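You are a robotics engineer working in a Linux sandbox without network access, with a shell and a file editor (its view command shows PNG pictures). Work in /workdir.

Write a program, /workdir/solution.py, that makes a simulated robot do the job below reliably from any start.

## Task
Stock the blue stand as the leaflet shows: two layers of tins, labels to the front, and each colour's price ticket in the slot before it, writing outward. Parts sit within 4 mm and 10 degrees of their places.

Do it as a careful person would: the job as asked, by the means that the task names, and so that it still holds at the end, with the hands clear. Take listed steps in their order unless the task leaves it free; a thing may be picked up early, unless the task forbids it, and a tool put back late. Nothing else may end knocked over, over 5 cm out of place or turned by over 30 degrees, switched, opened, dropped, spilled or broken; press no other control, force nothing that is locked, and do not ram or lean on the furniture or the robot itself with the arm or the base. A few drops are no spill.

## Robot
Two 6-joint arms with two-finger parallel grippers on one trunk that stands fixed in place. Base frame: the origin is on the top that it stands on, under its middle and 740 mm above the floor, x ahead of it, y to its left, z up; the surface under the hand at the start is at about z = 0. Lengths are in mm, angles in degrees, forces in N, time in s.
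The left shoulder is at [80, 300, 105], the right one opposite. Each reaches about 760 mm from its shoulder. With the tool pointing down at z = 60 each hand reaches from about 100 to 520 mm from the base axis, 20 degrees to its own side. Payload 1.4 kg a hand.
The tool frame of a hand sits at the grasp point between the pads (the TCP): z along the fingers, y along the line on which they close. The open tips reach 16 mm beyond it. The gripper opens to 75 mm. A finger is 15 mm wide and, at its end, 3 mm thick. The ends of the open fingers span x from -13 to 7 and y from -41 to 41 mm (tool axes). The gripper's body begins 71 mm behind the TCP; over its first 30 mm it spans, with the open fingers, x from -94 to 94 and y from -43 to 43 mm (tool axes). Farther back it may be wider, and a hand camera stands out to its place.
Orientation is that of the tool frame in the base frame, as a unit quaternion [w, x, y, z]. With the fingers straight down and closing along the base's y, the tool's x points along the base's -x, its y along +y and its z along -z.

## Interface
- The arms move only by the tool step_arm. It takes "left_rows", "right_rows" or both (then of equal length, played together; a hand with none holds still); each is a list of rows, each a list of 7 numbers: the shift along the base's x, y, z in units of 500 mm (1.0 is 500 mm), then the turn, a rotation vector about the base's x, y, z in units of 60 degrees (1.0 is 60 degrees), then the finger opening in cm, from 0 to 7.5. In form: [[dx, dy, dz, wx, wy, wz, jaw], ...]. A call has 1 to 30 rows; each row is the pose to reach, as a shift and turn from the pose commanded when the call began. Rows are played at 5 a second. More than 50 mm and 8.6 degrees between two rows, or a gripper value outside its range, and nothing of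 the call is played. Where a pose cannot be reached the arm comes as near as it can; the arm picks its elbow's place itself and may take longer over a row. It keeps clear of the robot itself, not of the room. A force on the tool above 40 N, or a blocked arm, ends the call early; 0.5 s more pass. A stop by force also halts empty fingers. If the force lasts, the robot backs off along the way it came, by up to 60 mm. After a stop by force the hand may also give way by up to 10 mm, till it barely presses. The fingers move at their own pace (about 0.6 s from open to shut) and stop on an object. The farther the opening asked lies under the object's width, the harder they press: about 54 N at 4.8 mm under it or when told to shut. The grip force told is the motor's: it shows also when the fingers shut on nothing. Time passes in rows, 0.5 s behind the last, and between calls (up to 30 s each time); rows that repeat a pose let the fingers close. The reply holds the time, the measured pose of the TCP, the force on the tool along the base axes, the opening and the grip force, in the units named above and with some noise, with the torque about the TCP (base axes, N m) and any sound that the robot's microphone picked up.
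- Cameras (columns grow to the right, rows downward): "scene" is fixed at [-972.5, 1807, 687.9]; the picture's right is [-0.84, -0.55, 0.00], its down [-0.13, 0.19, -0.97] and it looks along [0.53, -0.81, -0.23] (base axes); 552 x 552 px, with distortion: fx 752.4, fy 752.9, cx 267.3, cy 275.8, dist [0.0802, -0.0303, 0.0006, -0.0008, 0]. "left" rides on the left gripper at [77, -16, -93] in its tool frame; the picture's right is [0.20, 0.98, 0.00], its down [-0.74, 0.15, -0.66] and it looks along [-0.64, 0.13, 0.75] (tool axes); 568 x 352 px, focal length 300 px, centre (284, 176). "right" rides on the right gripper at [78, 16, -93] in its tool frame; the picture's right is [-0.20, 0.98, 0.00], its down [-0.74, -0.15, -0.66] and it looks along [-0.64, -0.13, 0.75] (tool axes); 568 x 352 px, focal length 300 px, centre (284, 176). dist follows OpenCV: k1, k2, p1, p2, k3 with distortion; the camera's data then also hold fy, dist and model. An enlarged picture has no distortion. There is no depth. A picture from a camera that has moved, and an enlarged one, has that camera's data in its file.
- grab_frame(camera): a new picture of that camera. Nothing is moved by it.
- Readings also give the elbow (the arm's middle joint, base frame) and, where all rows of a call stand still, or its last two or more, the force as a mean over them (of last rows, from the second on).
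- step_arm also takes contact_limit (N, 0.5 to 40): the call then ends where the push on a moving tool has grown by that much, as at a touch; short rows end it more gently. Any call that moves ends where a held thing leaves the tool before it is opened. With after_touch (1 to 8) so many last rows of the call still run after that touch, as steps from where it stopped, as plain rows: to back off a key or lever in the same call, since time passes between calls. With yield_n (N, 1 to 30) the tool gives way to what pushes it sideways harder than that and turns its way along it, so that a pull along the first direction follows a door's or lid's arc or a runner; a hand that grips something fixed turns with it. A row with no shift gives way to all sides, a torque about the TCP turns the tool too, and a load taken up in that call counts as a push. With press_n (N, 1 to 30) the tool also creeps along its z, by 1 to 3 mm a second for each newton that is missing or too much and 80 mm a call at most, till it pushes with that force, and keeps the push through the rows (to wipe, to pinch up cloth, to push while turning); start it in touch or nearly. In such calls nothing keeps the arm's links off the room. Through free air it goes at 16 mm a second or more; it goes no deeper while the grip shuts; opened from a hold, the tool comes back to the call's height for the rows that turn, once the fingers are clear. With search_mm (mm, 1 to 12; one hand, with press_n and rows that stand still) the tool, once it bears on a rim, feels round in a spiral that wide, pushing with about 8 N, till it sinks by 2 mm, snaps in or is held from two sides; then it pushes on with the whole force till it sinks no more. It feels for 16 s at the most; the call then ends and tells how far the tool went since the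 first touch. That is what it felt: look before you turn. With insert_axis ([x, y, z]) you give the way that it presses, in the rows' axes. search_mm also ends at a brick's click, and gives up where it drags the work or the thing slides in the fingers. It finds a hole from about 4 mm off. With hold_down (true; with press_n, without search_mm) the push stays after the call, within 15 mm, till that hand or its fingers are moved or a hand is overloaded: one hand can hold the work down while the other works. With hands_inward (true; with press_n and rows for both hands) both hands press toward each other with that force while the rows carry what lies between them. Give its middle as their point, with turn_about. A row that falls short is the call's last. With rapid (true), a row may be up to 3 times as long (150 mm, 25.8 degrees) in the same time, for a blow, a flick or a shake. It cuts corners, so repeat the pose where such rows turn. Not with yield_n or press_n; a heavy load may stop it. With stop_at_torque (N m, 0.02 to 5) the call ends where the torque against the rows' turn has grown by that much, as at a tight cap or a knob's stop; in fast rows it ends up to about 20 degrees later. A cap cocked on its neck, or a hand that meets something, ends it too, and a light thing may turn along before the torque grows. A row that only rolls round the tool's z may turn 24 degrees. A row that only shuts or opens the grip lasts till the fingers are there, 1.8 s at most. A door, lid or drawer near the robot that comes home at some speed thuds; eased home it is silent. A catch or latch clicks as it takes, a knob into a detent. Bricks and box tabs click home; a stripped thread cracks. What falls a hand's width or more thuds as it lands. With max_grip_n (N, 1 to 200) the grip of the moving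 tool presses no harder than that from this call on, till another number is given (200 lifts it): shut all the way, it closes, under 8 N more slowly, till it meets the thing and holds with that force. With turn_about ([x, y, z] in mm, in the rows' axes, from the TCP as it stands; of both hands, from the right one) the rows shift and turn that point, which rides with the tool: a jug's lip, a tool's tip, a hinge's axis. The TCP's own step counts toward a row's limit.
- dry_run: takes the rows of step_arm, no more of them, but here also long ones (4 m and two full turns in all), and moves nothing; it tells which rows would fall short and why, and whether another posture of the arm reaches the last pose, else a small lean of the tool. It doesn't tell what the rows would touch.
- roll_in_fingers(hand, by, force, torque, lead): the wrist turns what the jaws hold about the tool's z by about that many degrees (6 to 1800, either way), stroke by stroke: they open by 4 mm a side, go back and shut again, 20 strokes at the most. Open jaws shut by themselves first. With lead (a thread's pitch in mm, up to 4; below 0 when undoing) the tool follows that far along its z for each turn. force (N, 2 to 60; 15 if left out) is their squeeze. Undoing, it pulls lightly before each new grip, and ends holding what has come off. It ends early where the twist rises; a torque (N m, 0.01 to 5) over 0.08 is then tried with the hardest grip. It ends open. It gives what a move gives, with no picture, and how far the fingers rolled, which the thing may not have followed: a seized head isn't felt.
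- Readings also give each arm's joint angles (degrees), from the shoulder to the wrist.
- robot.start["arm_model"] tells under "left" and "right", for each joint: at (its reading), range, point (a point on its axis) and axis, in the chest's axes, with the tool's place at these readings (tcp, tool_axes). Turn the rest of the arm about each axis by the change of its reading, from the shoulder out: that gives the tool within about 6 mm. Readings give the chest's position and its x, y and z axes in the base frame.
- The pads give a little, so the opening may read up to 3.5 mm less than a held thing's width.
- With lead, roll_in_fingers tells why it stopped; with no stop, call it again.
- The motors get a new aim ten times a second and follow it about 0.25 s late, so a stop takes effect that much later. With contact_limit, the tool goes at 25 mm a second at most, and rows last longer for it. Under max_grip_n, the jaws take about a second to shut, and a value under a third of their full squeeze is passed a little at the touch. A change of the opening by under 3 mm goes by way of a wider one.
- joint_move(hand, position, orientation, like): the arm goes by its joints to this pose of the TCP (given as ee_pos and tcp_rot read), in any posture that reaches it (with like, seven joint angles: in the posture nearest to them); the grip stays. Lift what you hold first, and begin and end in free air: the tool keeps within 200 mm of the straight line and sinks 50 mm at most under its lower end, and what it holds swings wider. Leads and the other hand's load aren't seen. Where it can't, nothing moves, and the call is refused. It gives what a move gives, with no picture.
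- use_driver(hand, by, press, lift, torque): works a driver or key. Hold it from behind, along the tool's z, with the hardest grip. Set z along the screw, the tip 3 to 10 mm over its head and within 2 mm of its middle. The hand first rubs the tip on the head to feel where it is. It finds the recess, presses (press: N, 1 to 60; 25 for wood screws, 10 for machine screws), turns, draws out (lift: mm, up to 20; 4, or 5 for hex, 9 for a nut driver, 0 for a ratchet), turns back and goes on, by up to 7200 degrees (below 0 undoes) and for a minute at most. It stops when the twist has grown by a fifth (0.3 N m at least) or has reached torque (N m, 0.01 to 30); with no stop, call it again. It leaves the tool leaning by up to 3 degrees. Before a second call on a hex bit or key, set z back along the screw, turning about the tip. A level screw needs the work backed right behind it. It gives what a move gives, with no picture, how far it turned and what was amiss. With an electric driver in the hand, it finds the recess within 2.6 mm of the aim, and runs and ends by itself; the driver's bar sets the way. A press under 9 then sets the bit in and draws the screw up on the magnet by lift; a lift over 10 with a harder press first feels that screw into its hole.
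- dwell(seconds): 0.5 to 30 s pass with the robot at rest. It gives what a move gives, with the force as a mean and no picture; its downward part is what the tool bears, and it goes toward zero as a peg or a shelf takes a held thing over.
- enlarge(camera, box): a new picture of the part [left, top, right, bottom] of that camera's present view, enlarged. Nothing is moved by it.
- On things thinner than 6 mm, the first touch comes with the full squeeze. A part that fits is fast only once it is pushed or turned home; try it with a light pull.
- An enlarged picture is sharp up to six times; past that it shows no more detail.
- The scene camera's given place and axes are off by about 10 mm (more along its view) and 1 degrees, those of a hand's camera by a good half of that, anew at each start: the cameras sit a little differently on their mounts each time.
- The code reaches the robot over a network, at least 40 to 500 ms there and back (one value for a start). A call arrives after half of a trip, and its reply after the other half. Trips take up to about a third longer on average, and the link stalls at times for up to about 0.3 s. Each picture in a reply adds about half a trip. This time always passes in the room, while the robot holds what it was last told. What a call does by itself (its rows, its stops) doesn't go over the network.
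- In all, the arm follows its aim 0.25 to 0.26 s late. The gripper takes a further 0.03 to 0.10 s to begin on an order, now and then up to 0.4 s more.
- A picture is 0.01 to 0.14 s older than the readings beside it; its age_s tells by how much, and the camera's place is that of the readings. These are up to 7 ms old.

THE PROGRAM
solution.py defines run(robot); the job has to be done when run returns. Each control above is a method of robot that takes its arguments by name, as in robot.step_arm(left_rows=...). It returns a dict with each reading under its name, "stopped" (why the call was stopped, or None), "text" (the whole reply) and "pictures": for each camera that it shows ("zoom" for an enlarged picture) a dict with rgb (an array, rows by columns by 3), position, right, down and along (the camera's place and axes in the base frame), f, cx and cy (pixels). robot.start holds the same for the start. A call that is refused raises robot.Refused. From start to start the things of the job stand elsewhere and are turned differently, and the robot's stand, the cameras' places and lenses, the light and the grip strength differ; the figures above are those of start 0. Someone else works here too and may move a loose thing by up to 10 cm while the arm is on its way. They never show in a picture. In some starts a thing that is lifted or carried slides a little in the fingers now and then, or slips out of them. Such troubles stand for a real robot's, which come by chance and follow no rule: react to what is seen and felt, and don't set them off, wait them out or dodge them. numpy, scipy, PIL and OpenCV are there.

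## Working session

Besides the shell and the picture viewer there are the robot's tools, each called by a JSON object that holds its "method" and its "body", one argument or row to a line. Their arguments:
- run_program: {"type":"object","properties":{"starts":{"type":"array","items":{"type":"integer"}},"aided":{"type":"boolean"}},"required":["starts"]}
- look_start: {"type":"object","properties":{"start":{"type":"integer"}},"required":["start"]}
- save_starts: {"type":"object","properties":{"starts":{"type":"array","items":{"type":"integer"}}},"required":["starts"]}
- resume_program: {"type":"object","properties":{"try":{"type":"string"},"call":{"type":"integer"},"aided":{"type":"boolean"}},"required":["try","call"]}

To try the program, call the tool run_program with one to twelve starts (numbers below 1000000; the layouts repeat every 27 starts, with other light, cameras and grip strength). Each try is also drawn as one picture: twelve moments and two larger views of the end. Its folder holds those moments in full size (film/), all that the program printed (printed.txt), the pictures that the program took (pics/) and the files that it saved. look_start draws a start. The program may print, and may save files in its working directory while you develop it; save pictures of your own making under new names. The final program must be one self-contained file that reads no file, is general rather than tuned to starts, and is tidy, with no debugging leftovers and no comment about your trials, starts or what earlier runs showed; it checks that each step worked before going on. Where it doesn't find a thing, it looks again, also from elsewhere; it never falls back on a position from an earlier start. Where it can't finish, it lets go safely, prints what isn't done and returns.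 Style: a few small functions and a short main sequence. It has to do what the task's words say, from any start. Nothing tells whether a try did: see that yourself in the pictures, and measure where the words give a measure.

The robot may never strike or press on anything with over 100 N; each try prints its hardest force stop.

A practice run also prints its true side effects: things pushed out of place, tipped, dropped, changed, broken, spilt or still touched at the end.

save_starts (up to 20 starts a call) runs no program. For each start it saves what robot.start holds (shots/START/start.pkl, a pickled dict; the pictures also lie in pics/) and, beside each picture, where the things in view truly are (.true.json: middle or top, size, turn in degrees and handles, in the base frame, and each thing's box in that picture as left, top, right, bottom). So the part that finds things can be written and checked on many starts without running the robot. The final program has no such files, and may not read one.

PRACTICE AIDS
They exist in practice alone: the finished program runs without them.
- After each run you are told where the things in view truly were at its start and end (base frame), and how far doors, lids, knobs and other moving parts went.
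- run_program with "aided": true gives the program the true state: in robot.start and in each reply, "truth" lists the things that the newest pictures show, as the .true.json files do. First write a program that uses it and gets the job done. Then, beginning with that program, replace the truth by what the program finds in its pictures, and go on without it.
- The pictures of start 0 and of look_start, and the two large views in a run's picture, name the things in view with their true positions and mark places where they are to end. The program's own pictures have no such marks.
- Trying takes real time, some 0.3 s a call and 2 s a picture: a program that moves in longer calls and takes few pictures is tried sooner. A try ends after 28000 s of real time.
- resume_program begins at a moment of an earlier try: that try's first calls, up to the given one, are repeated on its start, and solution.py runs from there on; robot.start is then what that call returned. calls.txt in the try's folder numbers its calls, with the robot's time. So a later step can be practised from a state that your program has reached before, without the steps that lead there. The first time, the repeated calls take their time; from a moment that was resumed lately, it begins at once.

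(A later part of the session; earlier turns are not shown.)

```bash
cd /workdir; cat src/c_things.py
```

```text
# ---------------------------------------------------------------- tins and tickets (the front of each faces its -x)

COLOURS = 'green', 'red', 'yellow', 'orange'  # from left to right, as on the leaflet
TIN_HALF, TIN_RADIUS, LABEL_RADIUS, LABEL_HALF, TRAY = 43.75, 26.5, 26.2, 40.1, 4
LEVELS = np.array([TRAY, FLOOR, FLOOR + 2 * TIN_HALF]) + TIN_HALF  # of a tin's middle: tray, first and second layer
AROUND = np.arange(0, 360, 5) * DEG
TABLE_TOP = grid(np.arange(-250, 331, 58), np.arange(-480, 481, 60), [40], [.15])  # places to look at, with their weights
PULL_TURNS, PULL_Z = np.array([-1.2, -.6, 0, .6]), 41.5  # of each kind's ring pull against its label
PULL_SIDE = [(13.7, 2), (12.4, 6), (9.3, 8.6), (4.4, 9.1), (-3, 8.7), (-10.5, 7.3), (-19.5, 3.9), (-21.4, 0)]
PULL = outline(np.array([(x, s * y, PULL_Z) for s in (1, -1) for x, y in PULL_SIDE[::s]]), 3)


def kinds(rgb, palette):
    """For each colour the kind that it belongs to, or -1. A palette has hues, their widths, least saturations and values."""
    hue, saturation, value = cv2.cvtColor(rgb.reshape(1, -1, 3), cv2.COLOR_RGB2HSV)[0].T
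    off = abs((hue[:, None] - palette[0] + 180) % 360 - 180)
    _, width, pale, dark = np.array(palette)[:, off.argmin(1)]
    return np.where((off.min(1) < width) & (saturation > pale) & (value > dark), off.argmin(1), -1).reshape(rgb.shape[:-1])


def wall(azimuth, z, radius=LABEL_RADIUS):
    azimuth, z = np.broadcast_arrays(azimuth, z)
    return np.stack([-radius * np.cos(azimuth), -radius * np.sin(azimuth), z], -1)


def ring(azimuths, z, radius=LABEL_RADIUS):
    return np.c_[wall(azimuths, z, radius), wall(azimuths + np.pi / 2, 0, 1)]


def seam(azimuth, zs):
    return np.c_[wall(azimuth, zs), np.tile([0, 0, 1], (len(zs), 1))]


def field(*corners):
    """The outline of a pale field on a label, from corners given by the way round the tin and the height."""
    round_, z, _, onward, up, _ = outline(np.c_[corners, np.zeros(len(corners))], 2.5).T
    azimuths = round_ / LABEL_RADIUS
    return np.c_[wall(azimuths, z), wall(azimuths + np.pi / 2, up, onward)]


def oblong(left, right, low, high):
    return field((left, high), (right, high), (right, low), (left, low))


TABLE, BARCODE, TITLE = (-70.7, -40, -18, 32), (41.9, 70, -18, 4.2), (-25.6, 25.6, 19.7, 34.7)
DISC = field(*np.c_[np.sin(AROUND[::2]), np.cos(AROUND[::2])] * 15.8 - (0, 4))
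FIELDS = [np.vstack([oblong(*TABLE), oblong(*BARCODE), front]) for front in (oblong(*TITLE), DISC)]  # for two kinds each
PALE = [TABLE, BARCODE, TITLE, (-18, 18, -15, 15)], [TABLE, BARCODE, (-14, 14, -18, 10)]


def facing(points, eye):
    """The cosine at which points on a tin's wall are seen."""
    return ((eye - points) * points * [1, 1, 0]).sum(-1) / norm(eye - points) / LABEL_RADIUS


def on_stand(T):
    return (abs(T[..., 0, 3] + 12) < 73) & (abs(T[..., 1, 3]) < WALL_Y)


def yaw(T):
    return np.arctan2(T[1, 0], T[0, 0])


def grips(tilts, azimuths, ahead, up):
    """Tool poses in a thing's frame, by tilt and azimuth, with the TCP that far from the middle."""
    return turn(2, azimuths) @ (shift(ahead, 0, up) @ grip(0, np.array(tilts) * DEG))[:, None]


def blockers(picture, things, but=None):
    """What may hide something in the picture, in the camera's frame."""
    near = [t for t in things if t is not but and norm(t.pose[:3, 3] - picture.camera[:3, 3]) < 600]
    return picture.hand + placed(inv(picture.camera), [solid for thing in near for solid in thing.solids()])


class Thing:
    """A tin or a ticket, as it is or as it shall be."""
    fallen = False

    def __init__(self, kind, T):
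        self.kind, self.pose, self.tries = kind, T, 0

    def __str__(self):
        return '%s %s at y %d, z %d' % (COLOURS[self.kind], self.NAME, *self.pose[1:3, 3])

    def solids(self):
        return placed(self.pose, [self.SOLID])

    def like(self, other):
        return self.NAME == other.NAME and self.kind == other.kind

    def same(self, other):
        return self.near(other.pose, 15 if self.NAME == other.NAME and self.kind != other.kind else 40)

    def near(self, T, mm, degrees=180):
        off = to_vector(inv(T) @ self.pose)
        return norm(off[:2]) < mm and abs(off[2]) < max(mm, 4) and norm(off[3:]) <= degrees * DEG

    def sits(self, goal):
        """Whether it is at the goal; the more tries that has cost, the more of the tolerance may be used."""
        return self.like(goal) and self.near(goal.pose, *np.multiply(self.TOLERANCE, min(.62 + .03 * goal.tries, .92)))

    def fit(self, picture, prior, covariance, blockers, least=25):
        """Find the pose near the prior one. Gives the share of its edges that show, or 0 if it isn't there."""
        def edges_at(M):
            edges = self.edges(picture, M)
            return edges[picture.unhidden(apply(M, edges[:, :3]), blockers, 2)]
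        M = inv(picture.camera) @ prior
        if len(edges_at(M)) < least:
            return 0
        M, _, good = refine(picture, seek(picture, M, edges_at, covariance), edges_at, M, covariance, (4, 3, 2))
        if good.sum() > least and good.mean() > .5:
            self.pose = picture.camera @ M
            return good.mean()
        return 0


class Tin(Thing):
    SOLID = hull([wall(AROUND[::6], z, 27.5) for z in (-TIN_HALF, TIN_HALF)])
    SKIN, FOOT = wall(*grid(AROUND[::9], np.linspace(-1, 1, 5) * TIN_HALF).T, 27.5), shift(z=-TIN_HALF)
    GRIPS = grips([-50, -30, -15, 0, 10, 20, 28, 36, 50], AROUND[::2], 0, TIN_HALF - 22)
    GRIP_COSTS = np.c_[[8, 2.5, 1.2, .6, .2, 0, .4, 1.2, 8]]
    NAME, COUNT, TURNS, WIDTH, OPENING, TOLERANCE = 'tin', 4, 36, 53, 75, (4, 10)
    PALETTE = [120, 2, 46, 27], [65, 30, 12, 30], [.12, .55, .62, .62], [10, 25, 45, 50]
    TINTS = np.array([(-1, .5, 0), (1, -.6, -.4), (.4, .6, -1), (1, -.5, -.5)])
    RESTING, HELD = spread(3, 3, 1, .5, .5, 4), spread(2, 2, 3, 2, 2, 3)  # how far off it may be
    AREA = np.vstack([grid(np.arange(-170, 200, 40), np.outer([1, -1], np.arange(270, 490, 40)).ravel(), [91], [1]), TABLE_TOP])
    SLANT = 0, 0, .55

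    def at_rest(self):
        """The nearest pose in which it stands as usual."""
        x, y, z = self.pose[:3, 3]
        return shift(x, y, LEVELS[1 + (z > 100)] if on_stand(self.pose) else LEVELS[0]) @ turn(2, yaw(self.pose))

    def way_out(self, T, solids):
        """Shifts that lead from resting at T into free air: on the stand forward first, and off a lone neighbour."""
        if not on_stand(T) or T[2, 2] < .99:
            return np.array([(0, 0, 6), (0, 0, 35), (0, 0, 70), (0, 0, 105)])
        left, right = distance(solids, T[:3, 3] + [(0, 38, -30), (0, -38, -30)]) < 0
        aside = 10 * (int(right) - int(left))
        if T[2, 3] < 100:
            return np.array([(0, 0, 6), (-22, aside, 9), (-22, aside, 55), (-22, aside, 102)])
        return np.array([(0, 0, 5), (-22, aside, 9), (-48, aside, 14), (-72, aside, 25)])

    def edges(self, picture, M):
        eye, tint = inv(M)[:3, 3], self.TINTS[self.kind]
        rims = [ring(AROUND, s * (TIN_HALF - .55), TIN_RADIUS) for s in (1, -1)]
        plain = [rim[(facing(rim[:, :3], eye) < 0) == (s * eye[2] > TIN_HALF)] for rim, s in zip(rims, (1, -1))]
        if norm(eye[:2]) > .3 * norm(eye):
            middle, half = np.arctan2(-eye[1], -eye[0]), np.arccos(LABEL_RADIUS / norm(eye[:2]))
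            plain += [seam(middle + s * half, np.arange(-38, 39, 3)) for s in (1, -1)]
        label = tinted(np.vstack([ring(AROUND, -LABEL_HALF), ring(AROUND, LABEL_HALF) * [1, 1, 1, -1, -1, -1],
                                  FIELDS[self.kind // 2]]), tint)
        pull = (PULL.reshape(-1, 3) @ turn(2, PULL_TURNS[self.kind])[:3, :3].T).reshape(-1, 6)
        over_rim = pull[:, :3] + (eye - pull[:, :3]) * (TIN_HALF - PULL_Z) / max(eye[2] - PULL_Z, .1)
        return np.vstack([tinted(np.vstack(plain), 0), label[facing(label[:, :3], eye) > .25],
                          tinted(pull[norm(over_rim[:, :2]) < 24], (0, .3, .7))])

    def gripped(self, hold):
        """The pads bring the tin to their middle."""
        return hold @ shift(y=inv(hold)[1, 3])

    def read(self, picture, blockers):
        """The tin that stands here: its kind from the label's colour, its turn from the ring pull. None if unclear."""
        M = inv(picture.camera) @ self.pose
        points = wall(*grid(AROUND, np.arange(0, 39, 4)).T)
        points = apply(M, points[facing(points, inv(M)[:3, 3]) > .25])
        points = points[picture.unhidden(points, blockers, 2)]
        if len(points) < 30 or picture.unhidden(apply(M, PULL[:, :3]), blockers).mean() < .85:
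            return None
        votes = np.bincount(kinds(sample(picture.rgb, picture.pixels(points)), self.PALETTE) + 1, minlength=5)[1:]
        match = match_pull(picture, M)
        if votes.max() < max(.15 * len(points), .75 * votes.sum()) or match.max() < .35:
            return None
        tin = Tin(votes.argmax(), self.pose @ turn(2, AROUND[match.argmax()] - PULL_TURNS[votes.argmax()]))
        return tin if tin.fit(picture, tin.pose, spread(2, 2, 2, .4, .4, 3), blockers) else None


class FallenTin(Tin):
    """A tin in any other posture. It may also be gripped across its side, so lightly that the tips stay above a tray's rim."""
    TILTS = np.outer([1, -1], [50, 62, 76, 90, 104, 118, 130]).ravel()
    GRIPS = np.vstack([Tin.GRIPS, grips(TILTS, AROUND[::2], -9 * np.sign(TILTS), (90 - abs(TILTS)) * .55)])
    GRIP_COSTS = np.vstack([Tin.GRIP_COSTS, np.c_[9 + abs(abs(TILTS) - 90) / 40]])
    fallen, OPENING, RESTING = True, 65, spread(4, 4, 4, 4, 4, 6)

    def at_rest(self):
        return self.pose


def find_lids(picture, z):
    """Where round lids show at this height: a ring filter on the picture's plan view."""
    camera, ahead = picture.camera[:3, 3], picture.camera[:3, 2]
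    if camera[2] < z + 40:
        return []
    corner = camera[:2] + ahead[:2] * min((camera[2] - z) / max(-ahead[2], .1), 250) - 240
    points = apply(inv(picture.camera), grid(corner[0] + np.arange(480), corner[1] + np.arange(480), [z])).reshape(480, 480, 3)
    coarse = points[2::4, 2::4]
    shown = np.kron(picture.unhidden(coarse, picture.hand) & (norm(coarse) < min(2.4 * (camera[2] - z), 450)), np.ones((4, 4)))
    down, right = np.gradient(cv2.GaussianBlur(np.log(sample(picture.rgb, picture.pixels(points)) + 25), (0, 0), .7), axis=(0, 1))
    grain = ((down + 1j * right) ** 2).sum(-1)
    offsets = np.arange(-29, 30)[:, None] + 1j * np.arange(-29, 30)
    hoop = np.clip(2.2 - abs(abs(offsets) - 26), 0, 1)
    cover = fftconvolve(shown, hoop, 'same') / hoop.sum()
    score = fftconvolve(grain / (abs(grain) + .004) * shown, hoop * np.exp(-2j * np.angle(offsets)), 'same').real
    score *= (cover > .7) / np.maximum(cover, .7) / hoop.sum()
    return [shift(*(corner + at), z - TIN_HALF) for at in np.argwhere((score == maximum_filter(score, 41)) & (score > .4))]


def detail(image):
    return cv2.GaussianBlur(image, (0, 0), 1) - cv2.GaussianBlur(image, (0, 0), 5)


def match_pull(picture, M):
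    """How well the lid matches a ring pull turned by each of the angles AROUND."""
    drawn = np.zeros((91, 91), np.float32)
    cv2.fillPoly(drawn, [np.rint(45 + 2 * PULL[:, 1::-1]).astype(np.int32)], 1)
    cv2.circle(drawn, (45, 54), 13, 0, -1)
    cv2.circle(drawn, (45, 21), 6, 0, -1)
    span = np.arange(-26.5, 27, .5)
    lid = sample(picture.rgb[..., 2], picture.pixels(apply(M, grid(span, span, [PULL_Z]))).reshape(len(span), len(span), 2))
    lid, drawn = np.tanh(8 * detail(np.log(lid + 20))), detail(drawn)
    turned = [cv2.warpAffine(drawn, cv2.getRotationMatrix2D((45, 45), angle / DEG, 1), (91, 91)) for angle in AROUND]
    return np.array([cv2.matchTemplate(lid, one, cv2.TM_CCORR).max() for one in turned]) / abs(drawn).sum()


FRONT = wall(*grid(np.arange(-60, 61, 10) * DEG, np.linspace(-38, 38, 20)).T)  # of a label, and points just beside it
BESIDE = np.vstack([grid([-3], [-29, 29], np.linspace(-36, 36, 9)), wall(*grid(np.arange(-60, 61, 15) * DEG, [-43, 43]).T)])
FLIPS = turn(0, np.array([[0], [np.pi]])) @ turn(2, AROUND)


def label_weights(kind):
    """For each of the FLIPS, weights for the label's colour at FRONT and BESIDE."""
    x, y, z = np.moveaxis(apply(inv(FLIPS), FRONT), -1, 0)
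    round_ = np.arctan2(-y, -x) * LABEL_RADIUS
    pale = np.any([(left < round_) & (round_ < right) & (low < z) & (z < high) for left, right, low, high in PALE[kind // 2]], 0)
    return np.dstack([(1 - 1.8 * pale) / len(FRONT), np.full(pale.shape[:2] + (len(BESIDE),), -.7 / len(BESIDE))])


def height(axes):
    """Of a tin's middle above its lowest point."""
    return TIN_RADIUS * norm(axes[..., :2]) + TIN_HALF * abs(axes[..., 2])


def tumbled(picture, pixels):
    """Random poses of a tin that covers these pixels, with its front to the camera."""
    eye, rays, count = picture.camera[:3, 3], picture.rays(pixels) @ picture.camera[:3, :3].T, len(pixels)
    axes = RNG.normal(size=(count, 3)) * np.c_[np.ones((count, 2)), RNG.choice([0, 0, 1, 10], count)]
    axes /= norm(axes)[:, None]
    z = RNG.choice([TRAY, TRAY, FLOOR, 100], count) + height(axes)
    middles = np.c_[eye[:2] + rays[:, :2] * ((z + 15 - eye[2]) / rays[:, 2].clip(max=-.01))[:, None] + RNG.normal(0, 17, (count, 2)), z]
    sides = np.cross(axes, middles - eye)
    sides /= norm(sides)[:, None]
    return pose(np.stack([np.cross(sides, axes), sides, axes], -1), middles)[(norm(middles - eye) < 400) & (abs(middles[:, 1]) < 530)]


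def depth_map(picture, things):
    """How far away the hand, the displays and the things are at each pixel."""
    cells = grid(*(np.arange(1.5, n, 4) for n in picture.size)).reshape(*picture.size // 4, 2)
    depths = first_hit(blockers(picture, things) + placed(inv(picture.camera), DISPLAYS), picture.rays(cells))
    return np.float32(np.kron(depths.T.clip(max=FAR), np.ones((4, 4))))


def find_fallen_tin(picture, kind, things):
    """A tin in any posture, where its colour shows and nothing known accounts for that; and whether it is beyond doubt."""
    coloured, depths = kinds(cv2.GaussianBlur(picture.rgb, (0, 0), 1), Tin.PALETTE) == kind, depth_map(picture, things)
    evidence = np.float32((coloured - .3) * (depth_map(picture, [t for t in things if t.kind == kind]) == FAR))
    pixels, weights = np.argwhere(cv2.blur(evidence, (5, 5)) > .5)[:, ::-1], label_weights(kind)
    poses = tumbled(picture, RNG.choice(pixels, 8000) * 1.) if len(pixels) > 100 else []
    if not len(poses):
        return None, False

    def cover(T, blur, weights):
        points, eye = apply(inv(picture.camera) @ T, np.vstack([FRONT, BESIDE])), (inv(T) @ picture.camera)[:, :3, 3]
        at, sunk = picture.pixels(points), np.where(on_stand(T), FLOOR, 2) + height(T[:, :3, 2]) - T[:, 2, 3]
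        shown = picture.inside(at) & (sample(depths, at) > points[..., 2])
        match = weights @ (sample(cv2.GaussianBlur(evidence, (0, 0), blur), at) * shown).T
        return match * np.sqrt(-eye[:, 0].clip(max=0) / norm(eye)) - .02 * sunk.clip(0)

    first, options = poses[cover(poses, 3, np.vstack(weights[:, ::3])).max(0).argmax()], []
    for flips, pattern in zip(FLIPS, weights):
        T = first @ from_vector(search(lambda moves, blur, _: cover(first @ from_vector(moves), blur, pattern).max(0),
                                       spread(12, 8, 10, 14, 14, 3), np.geomspace(4, 1.2, 9), 200))
        match = cover(T[None], 1.2, pattern)
        tin = FallenTin(kind, T @ flips[match.argmax()])
        options.append((tin.fit(picture, tin.pose, tin.RESTING, blockers(picture, things), 90), match.max(), tin))
    share, match, tin = max(options, key=lambda option: (option[0] + .1) * option[1])
    if tin.near(Tin.at_rest(tin), 8, 7):
        tin = Tin(kind, tin.pose)
    return tin if match > .22 else None, share > .72


class Ticket(Thing):
    CORNERS = prism([(-1.5, -23), (1.5, -23), (1.5, 23), (-1.5, 23)], -33, 33)
    SOLID, EDGES = hull(CORNERS), wires(CORNERS, 1.2)
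    SKIN, FOOT = grid([0], [-33, 0, 33], [-23, 0, 23]), shift(z=-23)
    TILTS = np.r_[-40:0:10, 0:50:5]
    GRIPS = np.vstack(shift(y=np.array([0, -23, 23])[:, None, None]) @ grips(TILTS, np.array([-90, 90]) * DEG, 0, 15) @ shift(z=-10))
    GRIP_COSTS = np.add.outer([0, 1, 1], ((TILTS - 10) / 22) ** 2).reshape(-1, 1)
    NAME, COUNT, TURNS, WIDTH, OPENING, TOLERANCE = 'ticket', 1, 1, 3, 15, (8, 22)  # in its slot, it is free to lean
    PALETTE = [172, -2, 48, 29], [20, 14, 10, 9], [.25, .45, .55, .62], [35, 45, 60, 90]
    TINTS = np.array([(-.75, 1.1, -.35), (1, -.6, -.4), (.4, .6, -1), (1, -.5, -.5)])
    RESTING, HELD = spread(2.5, 3, 1, 1, 4, 2), spread(1, 2, 2, 3, 1, 1)
    AREA = np.vstack([grid(np.arange(-230, -80, 35), np.arange(-210, 211, 35), [45], [1]), TABLE_TOP * [1, 1, 1, .3]])
    SLANT = .4, 0, .45
    LEVEL = 29

    def at_rest(self):
        """Upright, but for a lean that keeps the hand off the tins or off the arms' feet."""
        x, y, _ = apply(self.pose, [(0, 0, -15)])[0]
        lean = np.interp(x, [-150, -135, -85, -80], [5, 0, 0, -5]) * DEG
        return shift(x, y, self.LEVEL - 15 + 2 * (x > -80)) @ turn(1, lean) @ turn(2, yaw(self.pose)) @ shift(z=15)

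    def way_out(self, T, solids):
        across = np.clip(-100 - T[0, 3], -25, 45)
        return np.array([(5 * T[0, 2], 0, 17), (5 * T[0, 2], 0, 21), (.3 * across, 0, 60), (across, 0, 105)])

    def edges(self, picture, M):
        edges = self.EDGES[apply(picture.camera @ M, self.EDGES[:, :3])[:, 2] > RAIL_TOP + 3]
        return silhouette(picture, M, [self.SOLID], edges, self.TINTS[self.kind])

    def gripped(self, hold):
        """The pads lay the ticket flat between them."""
        across = np.sign(hold[0, 1]) * np.eye(3)[0]
        down = hold[:3, 2] * [0, 1, 1] / norm(hold[1:3, 2])
        return pose(np.c_[np.cross(across, down), across, down], hold[:3, 3] * [0, 1, 1])

    def read(self, picture, blockers):
        """This ticket, fitted and with its written face as its front. None if unclear."""
        if not self.fit(picture, self.pose, spread(6, 6, .7, .5, 1.5, 25), blockers, 50):
            return None
        M = inv(picture.camera) @ self.pose
        eye, face = inv(M)[:3, 3], apply(M, grid([0], np.arange(-26, 27), np.arange(-2, 18)))
        colours = sample(picture.rgb, picture.pixels(face))
        ink = np.log(colours.sum(1) + 20).std()
        if (abs(eye[0]) < .3 * norm(eye) or not picture.unhidden(face, blockers, 3).all() or .11 < ink < .16
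                or (kinds(colours, self.PALETTE) == self.kind).mean() < .4):
            return None
        return Ticket(self.kind, self.pose @ turn(2, np.pi * ((eye[0] > 0) == (ink > .14))))


def find_tickets(picture):
    """A ticket for each patch of a ticket's colour, not yet checked."""
    colours, found = kinds(cv2.GaussianBlur(picture.rgb, (0, 0), 1), Ticket.PALETTE), []
    for kind in range(4):
        mask = cv2.morphologyEx(np.uint8(colours == kind), cv2.MORPH_OPEN, np.ones((3, 3)))
        _, _, sizes, middles = cv2.connectedComponentsWithStats(cv2.morphologyEx(mask, cv2.MORPH_CLOSE, np.ones((5, 5))))
        for area, ray in zip(sizes[1:, 4], picture.rays(middles[1:]) @ picture.camera[:3, :3].T):
            depth = (picture.camera[2, 3] - Ticket.LEVEL - 8) / max(-ray[2], .01)
            x, y, _ = picture.camera[:3, 3] + depth * ray
            if -330 < x < SLOT_X + 15 and abs(y) < 310 and depth < 380 and 200 < area * (depth / picture.f) ** 2 < 4000:
                found.append(Ticket(kind, shift(x, y, Ticket.LEVEL)))
    return found
```

```bash
cd /workdir; cat src/e_plan.py; cat dev/hooks.py; cat dev/mk.sh; ls runs | tail -30
```

```text
# ---------------------------------------------------------------- keeping clear of the room, and planning

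ROOM = [block((-FAR, -FAR, -FAR), (FAR, FAR, 2)), block((-FAR, -FAR, 0), (FAR, -509, FAR)),  # the table and its two walls
        block((385, -FAR, 0), (FAR, FAR, FAR)), block((60, -240, 0), (75, 240, 97))] + BLUE_SOLIDS[4:] + DISPLAYS
RIMS = [block((-FAR, -FAR, -FAR), (FAR, FAR, 16)), block((-81, -240, 0), (60, 240, 22))]  # the fingers stay above these,
GOODS = block((-FAR, -FAR, -FAR), (FAR, FAR, 93))  # free moves above all that may stand on the table
UNSEEN = [block((-FAR, -FAR, 0), (FAR, FAR, 130)), block((-FAR, -FAR, 0), (FAR, -410, FAR)),
          block((80, -FAR, 0), (FAR, FAR, 320)), block((-FAR, 500, 0), (FAR, FAR, FAR))]  # till the stand is found
POST = hull(prism([(60, 0), (45, 100), (-170, 800), (-280, 800), (-60, 0)], -50, 50))
PARKED_ARM = [hull([wall(AROUND[::6], z, 60) for z in (-105, 45)]), block((-60, -65, 280), (270, 65, 530)),
              hull(prism([(50, 0), (20, 430), (-80, 430), (-190, 200), (-40, -40)], -55, 55))]


def obstacles(arm, things, but=None):
    """The room, the things, the camera post, this arm's foot and the other arm, parked."""
    robot = placed(arm.nominal, PARKED_ARM[:1]) + placed(shift(y=-600 * arm.side) @ arm.nominal, PARKED_ARM) + [POST]
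    return (ROOM + placed(arm.base @ inv(arm.nominal), robot) + ([] if arm.sights else UNSEEN)
            + [solid for thing in things if thing is not but and thing is not arm.held for solid in thing.solids()])


def clearance(arm, angles, solids, gap, *carried):
    middles, radii = arm.spheres(angles, gap, *carried)
    return distance(solids, middles) - radii


def route(arm, goal, solids):
    """A clear path to the goal angles: straight if that will do, else a curve bent by two control points."""
    share = np.linspace(0, 1, 26)[:, None]
    straight, gap = arm.angles + share * (goal - arm.angles), max(arm.gap, arm.jaw)
    first, last = clearance(arm, straight[[0, -1]], solids, gap, arm.carried).min(-1)
    needed = np.minimum(np.minimum(first + 60 * share, last + 60 * (1 - share)) - 1, 22)[:, 0]
    bends, scatter = np.zeros((1, 2, 6)), np.array([12, 16, 16, 20, 20, 25]) * DEG
    for _ in range(9):
        paths = straight + 3 * share * (1 - share) * ((1 - share) * bends[:, :1] + share * bends[:, 1:])
        short = np.maximum(needed - clearance(arm, paths, solids, gap, arm.carried).min(-1),
                           3 * (min(2, *arm.margin(straight[[0, -1]])) - arm.margin(paths))).clip(0)
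        order = np.argsort(short.sum(1) + short.max(1) * 5 + 20 * norm(bends).sum(1))
        if short[order[0]].max() < 3:
            return paths[order[0]]
        best = bends[order[:5]]
        scatter = scatter if len(bends) == 1 else .55 * scatter + .45 * best.std(0)
        bends = np.r_[best[:1], best.mean(0) + scatter * RNG.normal(size=(50, 2, 6))]
    return None


def travel(arm, goal, things):
    """Go to the goal angles through free air, if need be by way of a high posture."""
    solids, sunk = obstacles(arm, things) + [GOODS], -clearance(arm, arm.angles, [GOODS], arm.gap, arm.carried).min()
    if sunk > 0:
        arm.follow(arm.reach(shift(z=np.linspace(0, sunk + 14, 4)[1:]) @ arm.tool), 13)
    for high in [None] + [np.r_[swing, -25 * DEG, 80 * DEG, 80 * DEG, 0, goal[5]] for swing in (arm.angles[0], goal[0])]:
        path = None if high is None else route(arm, high, solids)
        if path is not None:
            arm.follow(path)
        path = route(arm, goal, solids)
        if path is not None:
            return arm.follow(path)
    raise Trouble('there is no clear way')


def best_view(arm, targets, weights, things, taken, far, slant=Tin.SLANT):
    """Angles, unlike those taken, from which the camera sees most of the weighted targets; and which it sees.
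    It is to be no farther from them than far, and off them along each axis by the share that slant gives."""
    angles = RNG.uniform([-80, -55, 30, 110, -45, -108], [80, 50, 135, 190, 45, 108], (4000, 6)) * DEG
    angles[:, 3] -= angles[:, 1] + angles[:, 2]
    tools = links(arm.base, angles)[-1]
    usable = (arm.margin(angles) > 4) & (tools[:, 2, 3] > 130)
    angles, cameras = angles[usable], tools[usable] @ arm.mount
    points = apply(inv(cameras), targets)
    seen = (norm(points) < far) & (abs(cameras[:, None, :3, 3] - targets) >= norm(points)[..., None] * slant).all(-1)
    seen &= arm.picture.inside(arm.picture.pixels(points), 30)
    seen[seen] = arm.picture.unhidden(points[seen], placed(inv(arm.mount), arm.hand_solids()), 20)
    score = seen @ weights * np.prod([1 - np.exp(-2 * norm(angles - one) ** 2) for one in taken], 0)
    order = np.argsort(-score)[:400]
    clear = clearance(arm, angles[order], obstacles(arm, things) + [GOODS], arm.gap).min(-1) > 28
    return angles[order[clear.argmax()]] if clear.any() else PARKED, seen[order[clear.argmax()]]


def ways(arm, thing, T, holds, solids):
    """For a thing at rest at T with the tool at holds in its frame: the angles along which the
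    open hand leaves it, and those along which the hand takes it away. Both begin at the grasp."""
    tools = T @ holds
    rise = np.maximum(55, 16 - clearance(arm, joints(arm.base, tools), [GOODS], thing.OPENING).min(-1))[..., None]
    back = -tools[..., None, :2, 2] * (rise.clip(max=73) * [0, 0, 0, 1])[..., None]
    shifts, away = np.vstack([np.zeros(3), thing.way_out(T, solids)]), (T - arm.base)[:2, 3]
    shifts[-1, :2] += away / norm(away) * np.clip(160 - norm(away), 0, 30)  # the arm cannot lift high right at its foot
    foot = T[:3, 3] + shifts - [0, 0, 30]
    return (arm.reach(shift(back[..., 0], back[..., 1], [0, 15, 38, 0] + rise * [0, 0, 0, 1]) @ tools[..., None, :, :]),
            arm.reach(shift(*shifts.T) @ tools[..., None, :, :], foot))


def grip_costs(arm, thing, T, holds, solids, spare):
    """How awkward it is to take or leave the thing at T with each hold; infinite where it cannot be done."""
    costs, tools = np.full(holds.shape[:-2], np.inf), T @ holds
    near = arm.margin(joints(arm.base, shift(z=np.array([-3, 9])) @ tools[..., None, :, :])).min(-1)
    able = (near > max(spare, -3) / 2) & (abs(tools[..., 2, 1]) < .5)
    if able.any():
        empty, laden = ways(arm, thing, T, holds[able], solids)
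        room = clearance(arm, empty[:, [0, 2, 3]], solids + RIMS, thing.OPENING).min((1, 2))
        laden_room = clearance(arm, laden[:, 1:], solids, thing.WIDTH, apply(inv(holds[able]), thing.SKIN)[:, None])
        laden_room[..., -len(thing.SKIN):] += 12
        room = np.min([room, laden_room.min((1, 2)), arm.leeway(empty, thing.OPENING).min(1)], 0)
        fit = (room > spare) & (arm.margin(np.concatenate([empty, laden], 1)).min(1) > max(spare, -3) / 2)
        shunned = np.exp(-4 * norm(empty[:, :1] - arm.setbacks) ** 2).sum(1)
        costs[able] = np.where(fit, 6 * np.exp(-room.clip(-9) / 5) + 3 * np.exp(-near[able] / 4) + 2 * shunned, np.inf)
    return costs


class Plan:
    """The cheapest way to bring a thing to one of the spots, if need be by setting it down at others and taking it anew.
    For each spot, and each of the thing's turns on it, ends tells what it costs to leave it there for good."""

    def __init__(self, arms, thing, spots, ends, things, spare):
        self.thing, self.things, self.spots, self.spare, self.to_go = thing, things, spots, spare, ends
        tables = np.array([[self.costs(arm, T, thing.GRIPS, max(spare, 0)) for T in spots] for arm in arms])
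        tables = np.stack([np.roll(tables, -k, -1) for k in range(thing.TURNS)], 2)  # arm, spot, turn, tilt, azimuth
        for _ in range(4):
            held = 4 + thing.GRIP_COSTS + (tables + self.to_go[..., None, None]).min((1, 2))
            self.to_go = np.minimum(ends, (tables + held[:, None, None]).min((0, 3, 4)))
        costs = held + [self.costs(arm, thing.at_rest(), thing.GRIPS, spare) for arm in arms] + RNG.uniform(0, .05, held.shape)
        arm, tilt, azimuth = np.unravel_index(costs.argmin(), costs.shape)
        self.cost, self.arm, self.hold = costs.min(), arms[arm], thing.GRIPS[tilt, azimuth]

    def costs(self, arm, T, holds, spare):
        return grip_costs(arm, self.thing, T, holds, obstacles(arm, self.things, self.thing), spare)

    def leaving(self, arm):
        """Where to set the thing down, as the arm holds it now."""
        turns = turn(2, np.arange(self.thing.TURNS) * 2 * np.pi / self.thing.TURNS)
        for spare in np.clip(self.spare, 0, 1.5) - 1, -3:
            costs = np.minimum(self.to_go, 99) + [self.costs(arm, T, turns @ arm.hold, spare) for T in self.spots]
            if np.isfinite(costs.min()):
                spot, k = np.unravel_index(costs.argmin(), costs.shape)
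                return self.spots[spot] @ turns[k]
        raise Trouble('there is nowhere to set it down')


# ---- development hooks
import pickle, time, traceback
np.set_printoptions(precision=1, suppress=True, linewidth=200)
LOG, NOW = [], dict(t=0, n=0, truth=None, job=None, q=(0, 0))
class Spy:
    def __init__(s, robot): s.r, s.start, s.Refused = robot, robot.start, robot.Refused
    def __getattr__(s, name):
        def call(**k):
            NOW['n'] += 1; o = getattr(s.r, name)(**k); NOW['t'] = o.get('t', NOW['t'])
            if name == 'grab_frame':
                t = o.get('truth'); NOW['truth'] = t['things'] if isinstance(t, dict) else t
            else: NOW['o'] = {a: b for a, b in o.items() if a not in ('pictures', 'truth')}
            if o.get('stopped'): say('STOP', o['stopped'])
            return o
        return call
SAY = open('say.txt', 'w')
def say(*a): _print('%4d %3d' % (NOW['t'], NOW['n']), *a, flush=True, file=SAY)
_print = print
def print(*a): say('PRINT', *a); _print(*a)
def brief(T): return '(%.1f %.1f %.1f y%.1f t%.1f)' % (*T[:3, 3], yaw(T) / DEG, np.arccos(min(T[2, 2], 1)) / DEG)
def wrap(cls, name):
    def deco(g):
        f = getattr(cls, name); setattr(cls, name, lambda *a, **k: g(f, *a, **k))
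    return deco
_refine, _foot_miss = refine, foot_miss
def refine(*a):
    r = _refine(*a); NOW['q'] = int(r[2].sum()), round(float(r[2].mean()), 2); return r
def foot_miss(arm, T):
    r = _foot_miss(arm, T); say('      miss', r, 'F', NOW['o'][arm.name + '_ft_force']); return r
@wrap(Scene, '__init__')
def _(f, s, robot): f(s, robot); NOW['job'] = s
@wrap(Arm, 'snap')
def _(f, s, things):
    n = len(s.sights); p = f(s, things); p.n = NOW['n']
    LOG.append(dict(e='snap', n=NOW['n'], t=NOW['t'], arm=s.name, reading=s.reading, params=s.params, camera=p.camera, tool=s.tool, mount=s.mount, seat=s.seat, gap=s.gap, sight=s.sights[-1] if len(s.sights) > n else None,
                    touch=s.touch_up, held=s.held and s.held.kind, hold=s.hold, truth=NOW['truth'], things=[(type(t).__name__, t.kind, t.pose) for t in things]))
    return p
@wrap(Arm, 'play')
def _(f, s, aims, **k):
    before = s.reading, s.aim
    try: return f(s, aims, **k)
    finally: LOG.append(dict(e='play', n=NOW['n'], arm=s.name, before=before, aims=aims, reading=s.reading, load=s.load, o=NOW.get('o'), tool=s.tool))
@wrap(Arm, 'settle')
def _(f, s, T, within):
    a = (s.tool - T)[:3, 3]
    try: f(s, T, within)
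    finally: LOG.append(dict(e='settle', n=NOW['n'], before=a, after=(s.tool - T)[:3, 3], held=bool(s.held)))
@wrap(Thing, 'fit')
def _(f, s, picture, prior, cov, bl, least=25):
    NOW['q'] = 0, 0; r = f(s, picture, prior, cov, bl, least); s.q = NOW['q']
    LOG.append(dict(e='fit', n=picture.n, shape=type(s).__name__, kind=s.kind, prior=prior, pose=s.pose, ok=r, q=s.q, held=any(a.held is s for a in NOW['job'].arms), cov=cov, least=least))
    return r
@wrap(Job, 'take')
def _(f, s, arm, thing, hold):
    b = thing.pose
    try: f(s, arm, thing, hold)
    finally: say('take', arm.name[0], type(thing).__name__, COLOURS[thing.kind], brief(b), 'tilt %.0f' % (np.arcsin(-hold[2, 0]) / DEG), bool(arm.held), 'gap', arm.gap)
@wrap(Job, 'check_hold')
def _(f, s, arm):
    b = arm.hold; f(s, arm); say('   hold', to_vector(b @ inv(arm.hold)) / np.repeat([1, DEG], 3), arm.held.q, 'touch', (arm.tool - inv(arm.touch_up) @ arm.tool)[:3, 3])
@wrap(Job, 'leave')
def _(f, s, arm, plan):
    t = arm.held; f(s, arm, plan); say('   left at', brief(t.pose), t.q, 'OK' if t.sits(type(t)(t.kind, plan.spots[0])) else 'MISS' if t.near(plan.spots[0], 12, 25) else 'relay', '' if t in s.things else 'LOST')
def counts(s): return [[sum(bool(isinstance(t, c) and t.kind == k) for t in s.things) for k in range(4)] for c in (Tin, Ticket)]
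@wrap(Scene, 'get_bearings')
def _(f, s, arm):
    f(s, arm); say('bearings', arm.name, counts(s), arm.base[:3, 3], arm.params[7:12] / DEG, arm.params[12:15])
@wrap(Scene, 'search')
def _(f, s, shape):
    n = sum(e['e'] == 'snap' for e in LOG); f(s, shape); say('search', shape.__name__, sum(e['e'] == 'snap' for e in LOG) - n, 'views', counts(s), [brief(t.pose) for t in s.things if t.fallen])
@wrap(Scene, 'forget')
def _(f, s, thing, radius): f(s, thing, radius); say('   forget', thing, radius)
@wrap(Job, 'doubt')
def _(f, s, things):
    if len(things) > 2: say('DOUBT ALL', [(str(t), brief(t.pose)) for t in s.loose() if t.fallen or on_stand(t.pose)])
    f(s, things)
@wrap(Scene, 'inspect')
def _(f, s, things):
    n = sum(e['e'] == 'snap' for e in LOG); f(s, things); say('inspect', sum(e['e'] == 'snap' for e in LOG) - n, 'views', [[round(float(norm((t.pose - g.pose)[:2, 3])), 1) for g in s.goals if t.near(g.pose, 15)] for t in things])
for _n, _c in (('take', Job), ('leave', Job), ('search', Scene), ('inspect', Scene)): getattr(_c, _n).__name__ = _n
_run = run
def run(robot):
    try: _run(Spy(robot))
    except Exception: say(traceback.format_exc()[-1500:]); _print(traceback.format_exc(limit=-1)[-150:])
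    say('cpu %.0f' % time.process_time()); pickle.dump(LOG, open('log.pkl', 'wb'))
cd /workdir; cat src/[a-z]_*.py > solution.py; [ "$1" = final ] || cat "$@" dev/hooks.py >> solution.py; python3 -m py_compile solution.py; rm -rf __pycache__; wc -l solution.py
020_start204
020_start207
020_start210
020_start214
021_start216
021_start219
021_start222
021_start226
021_start229
021_start232
021_start235
021_start238
021_start240
021_start242
021_start244
021_start247
022_start2
023_start2
024_start271
024_start272
024_start274
024_start276
024_start279
024_start280
024_start284
024_start286
024_start288
024_start292
024_start293
024_start295
```

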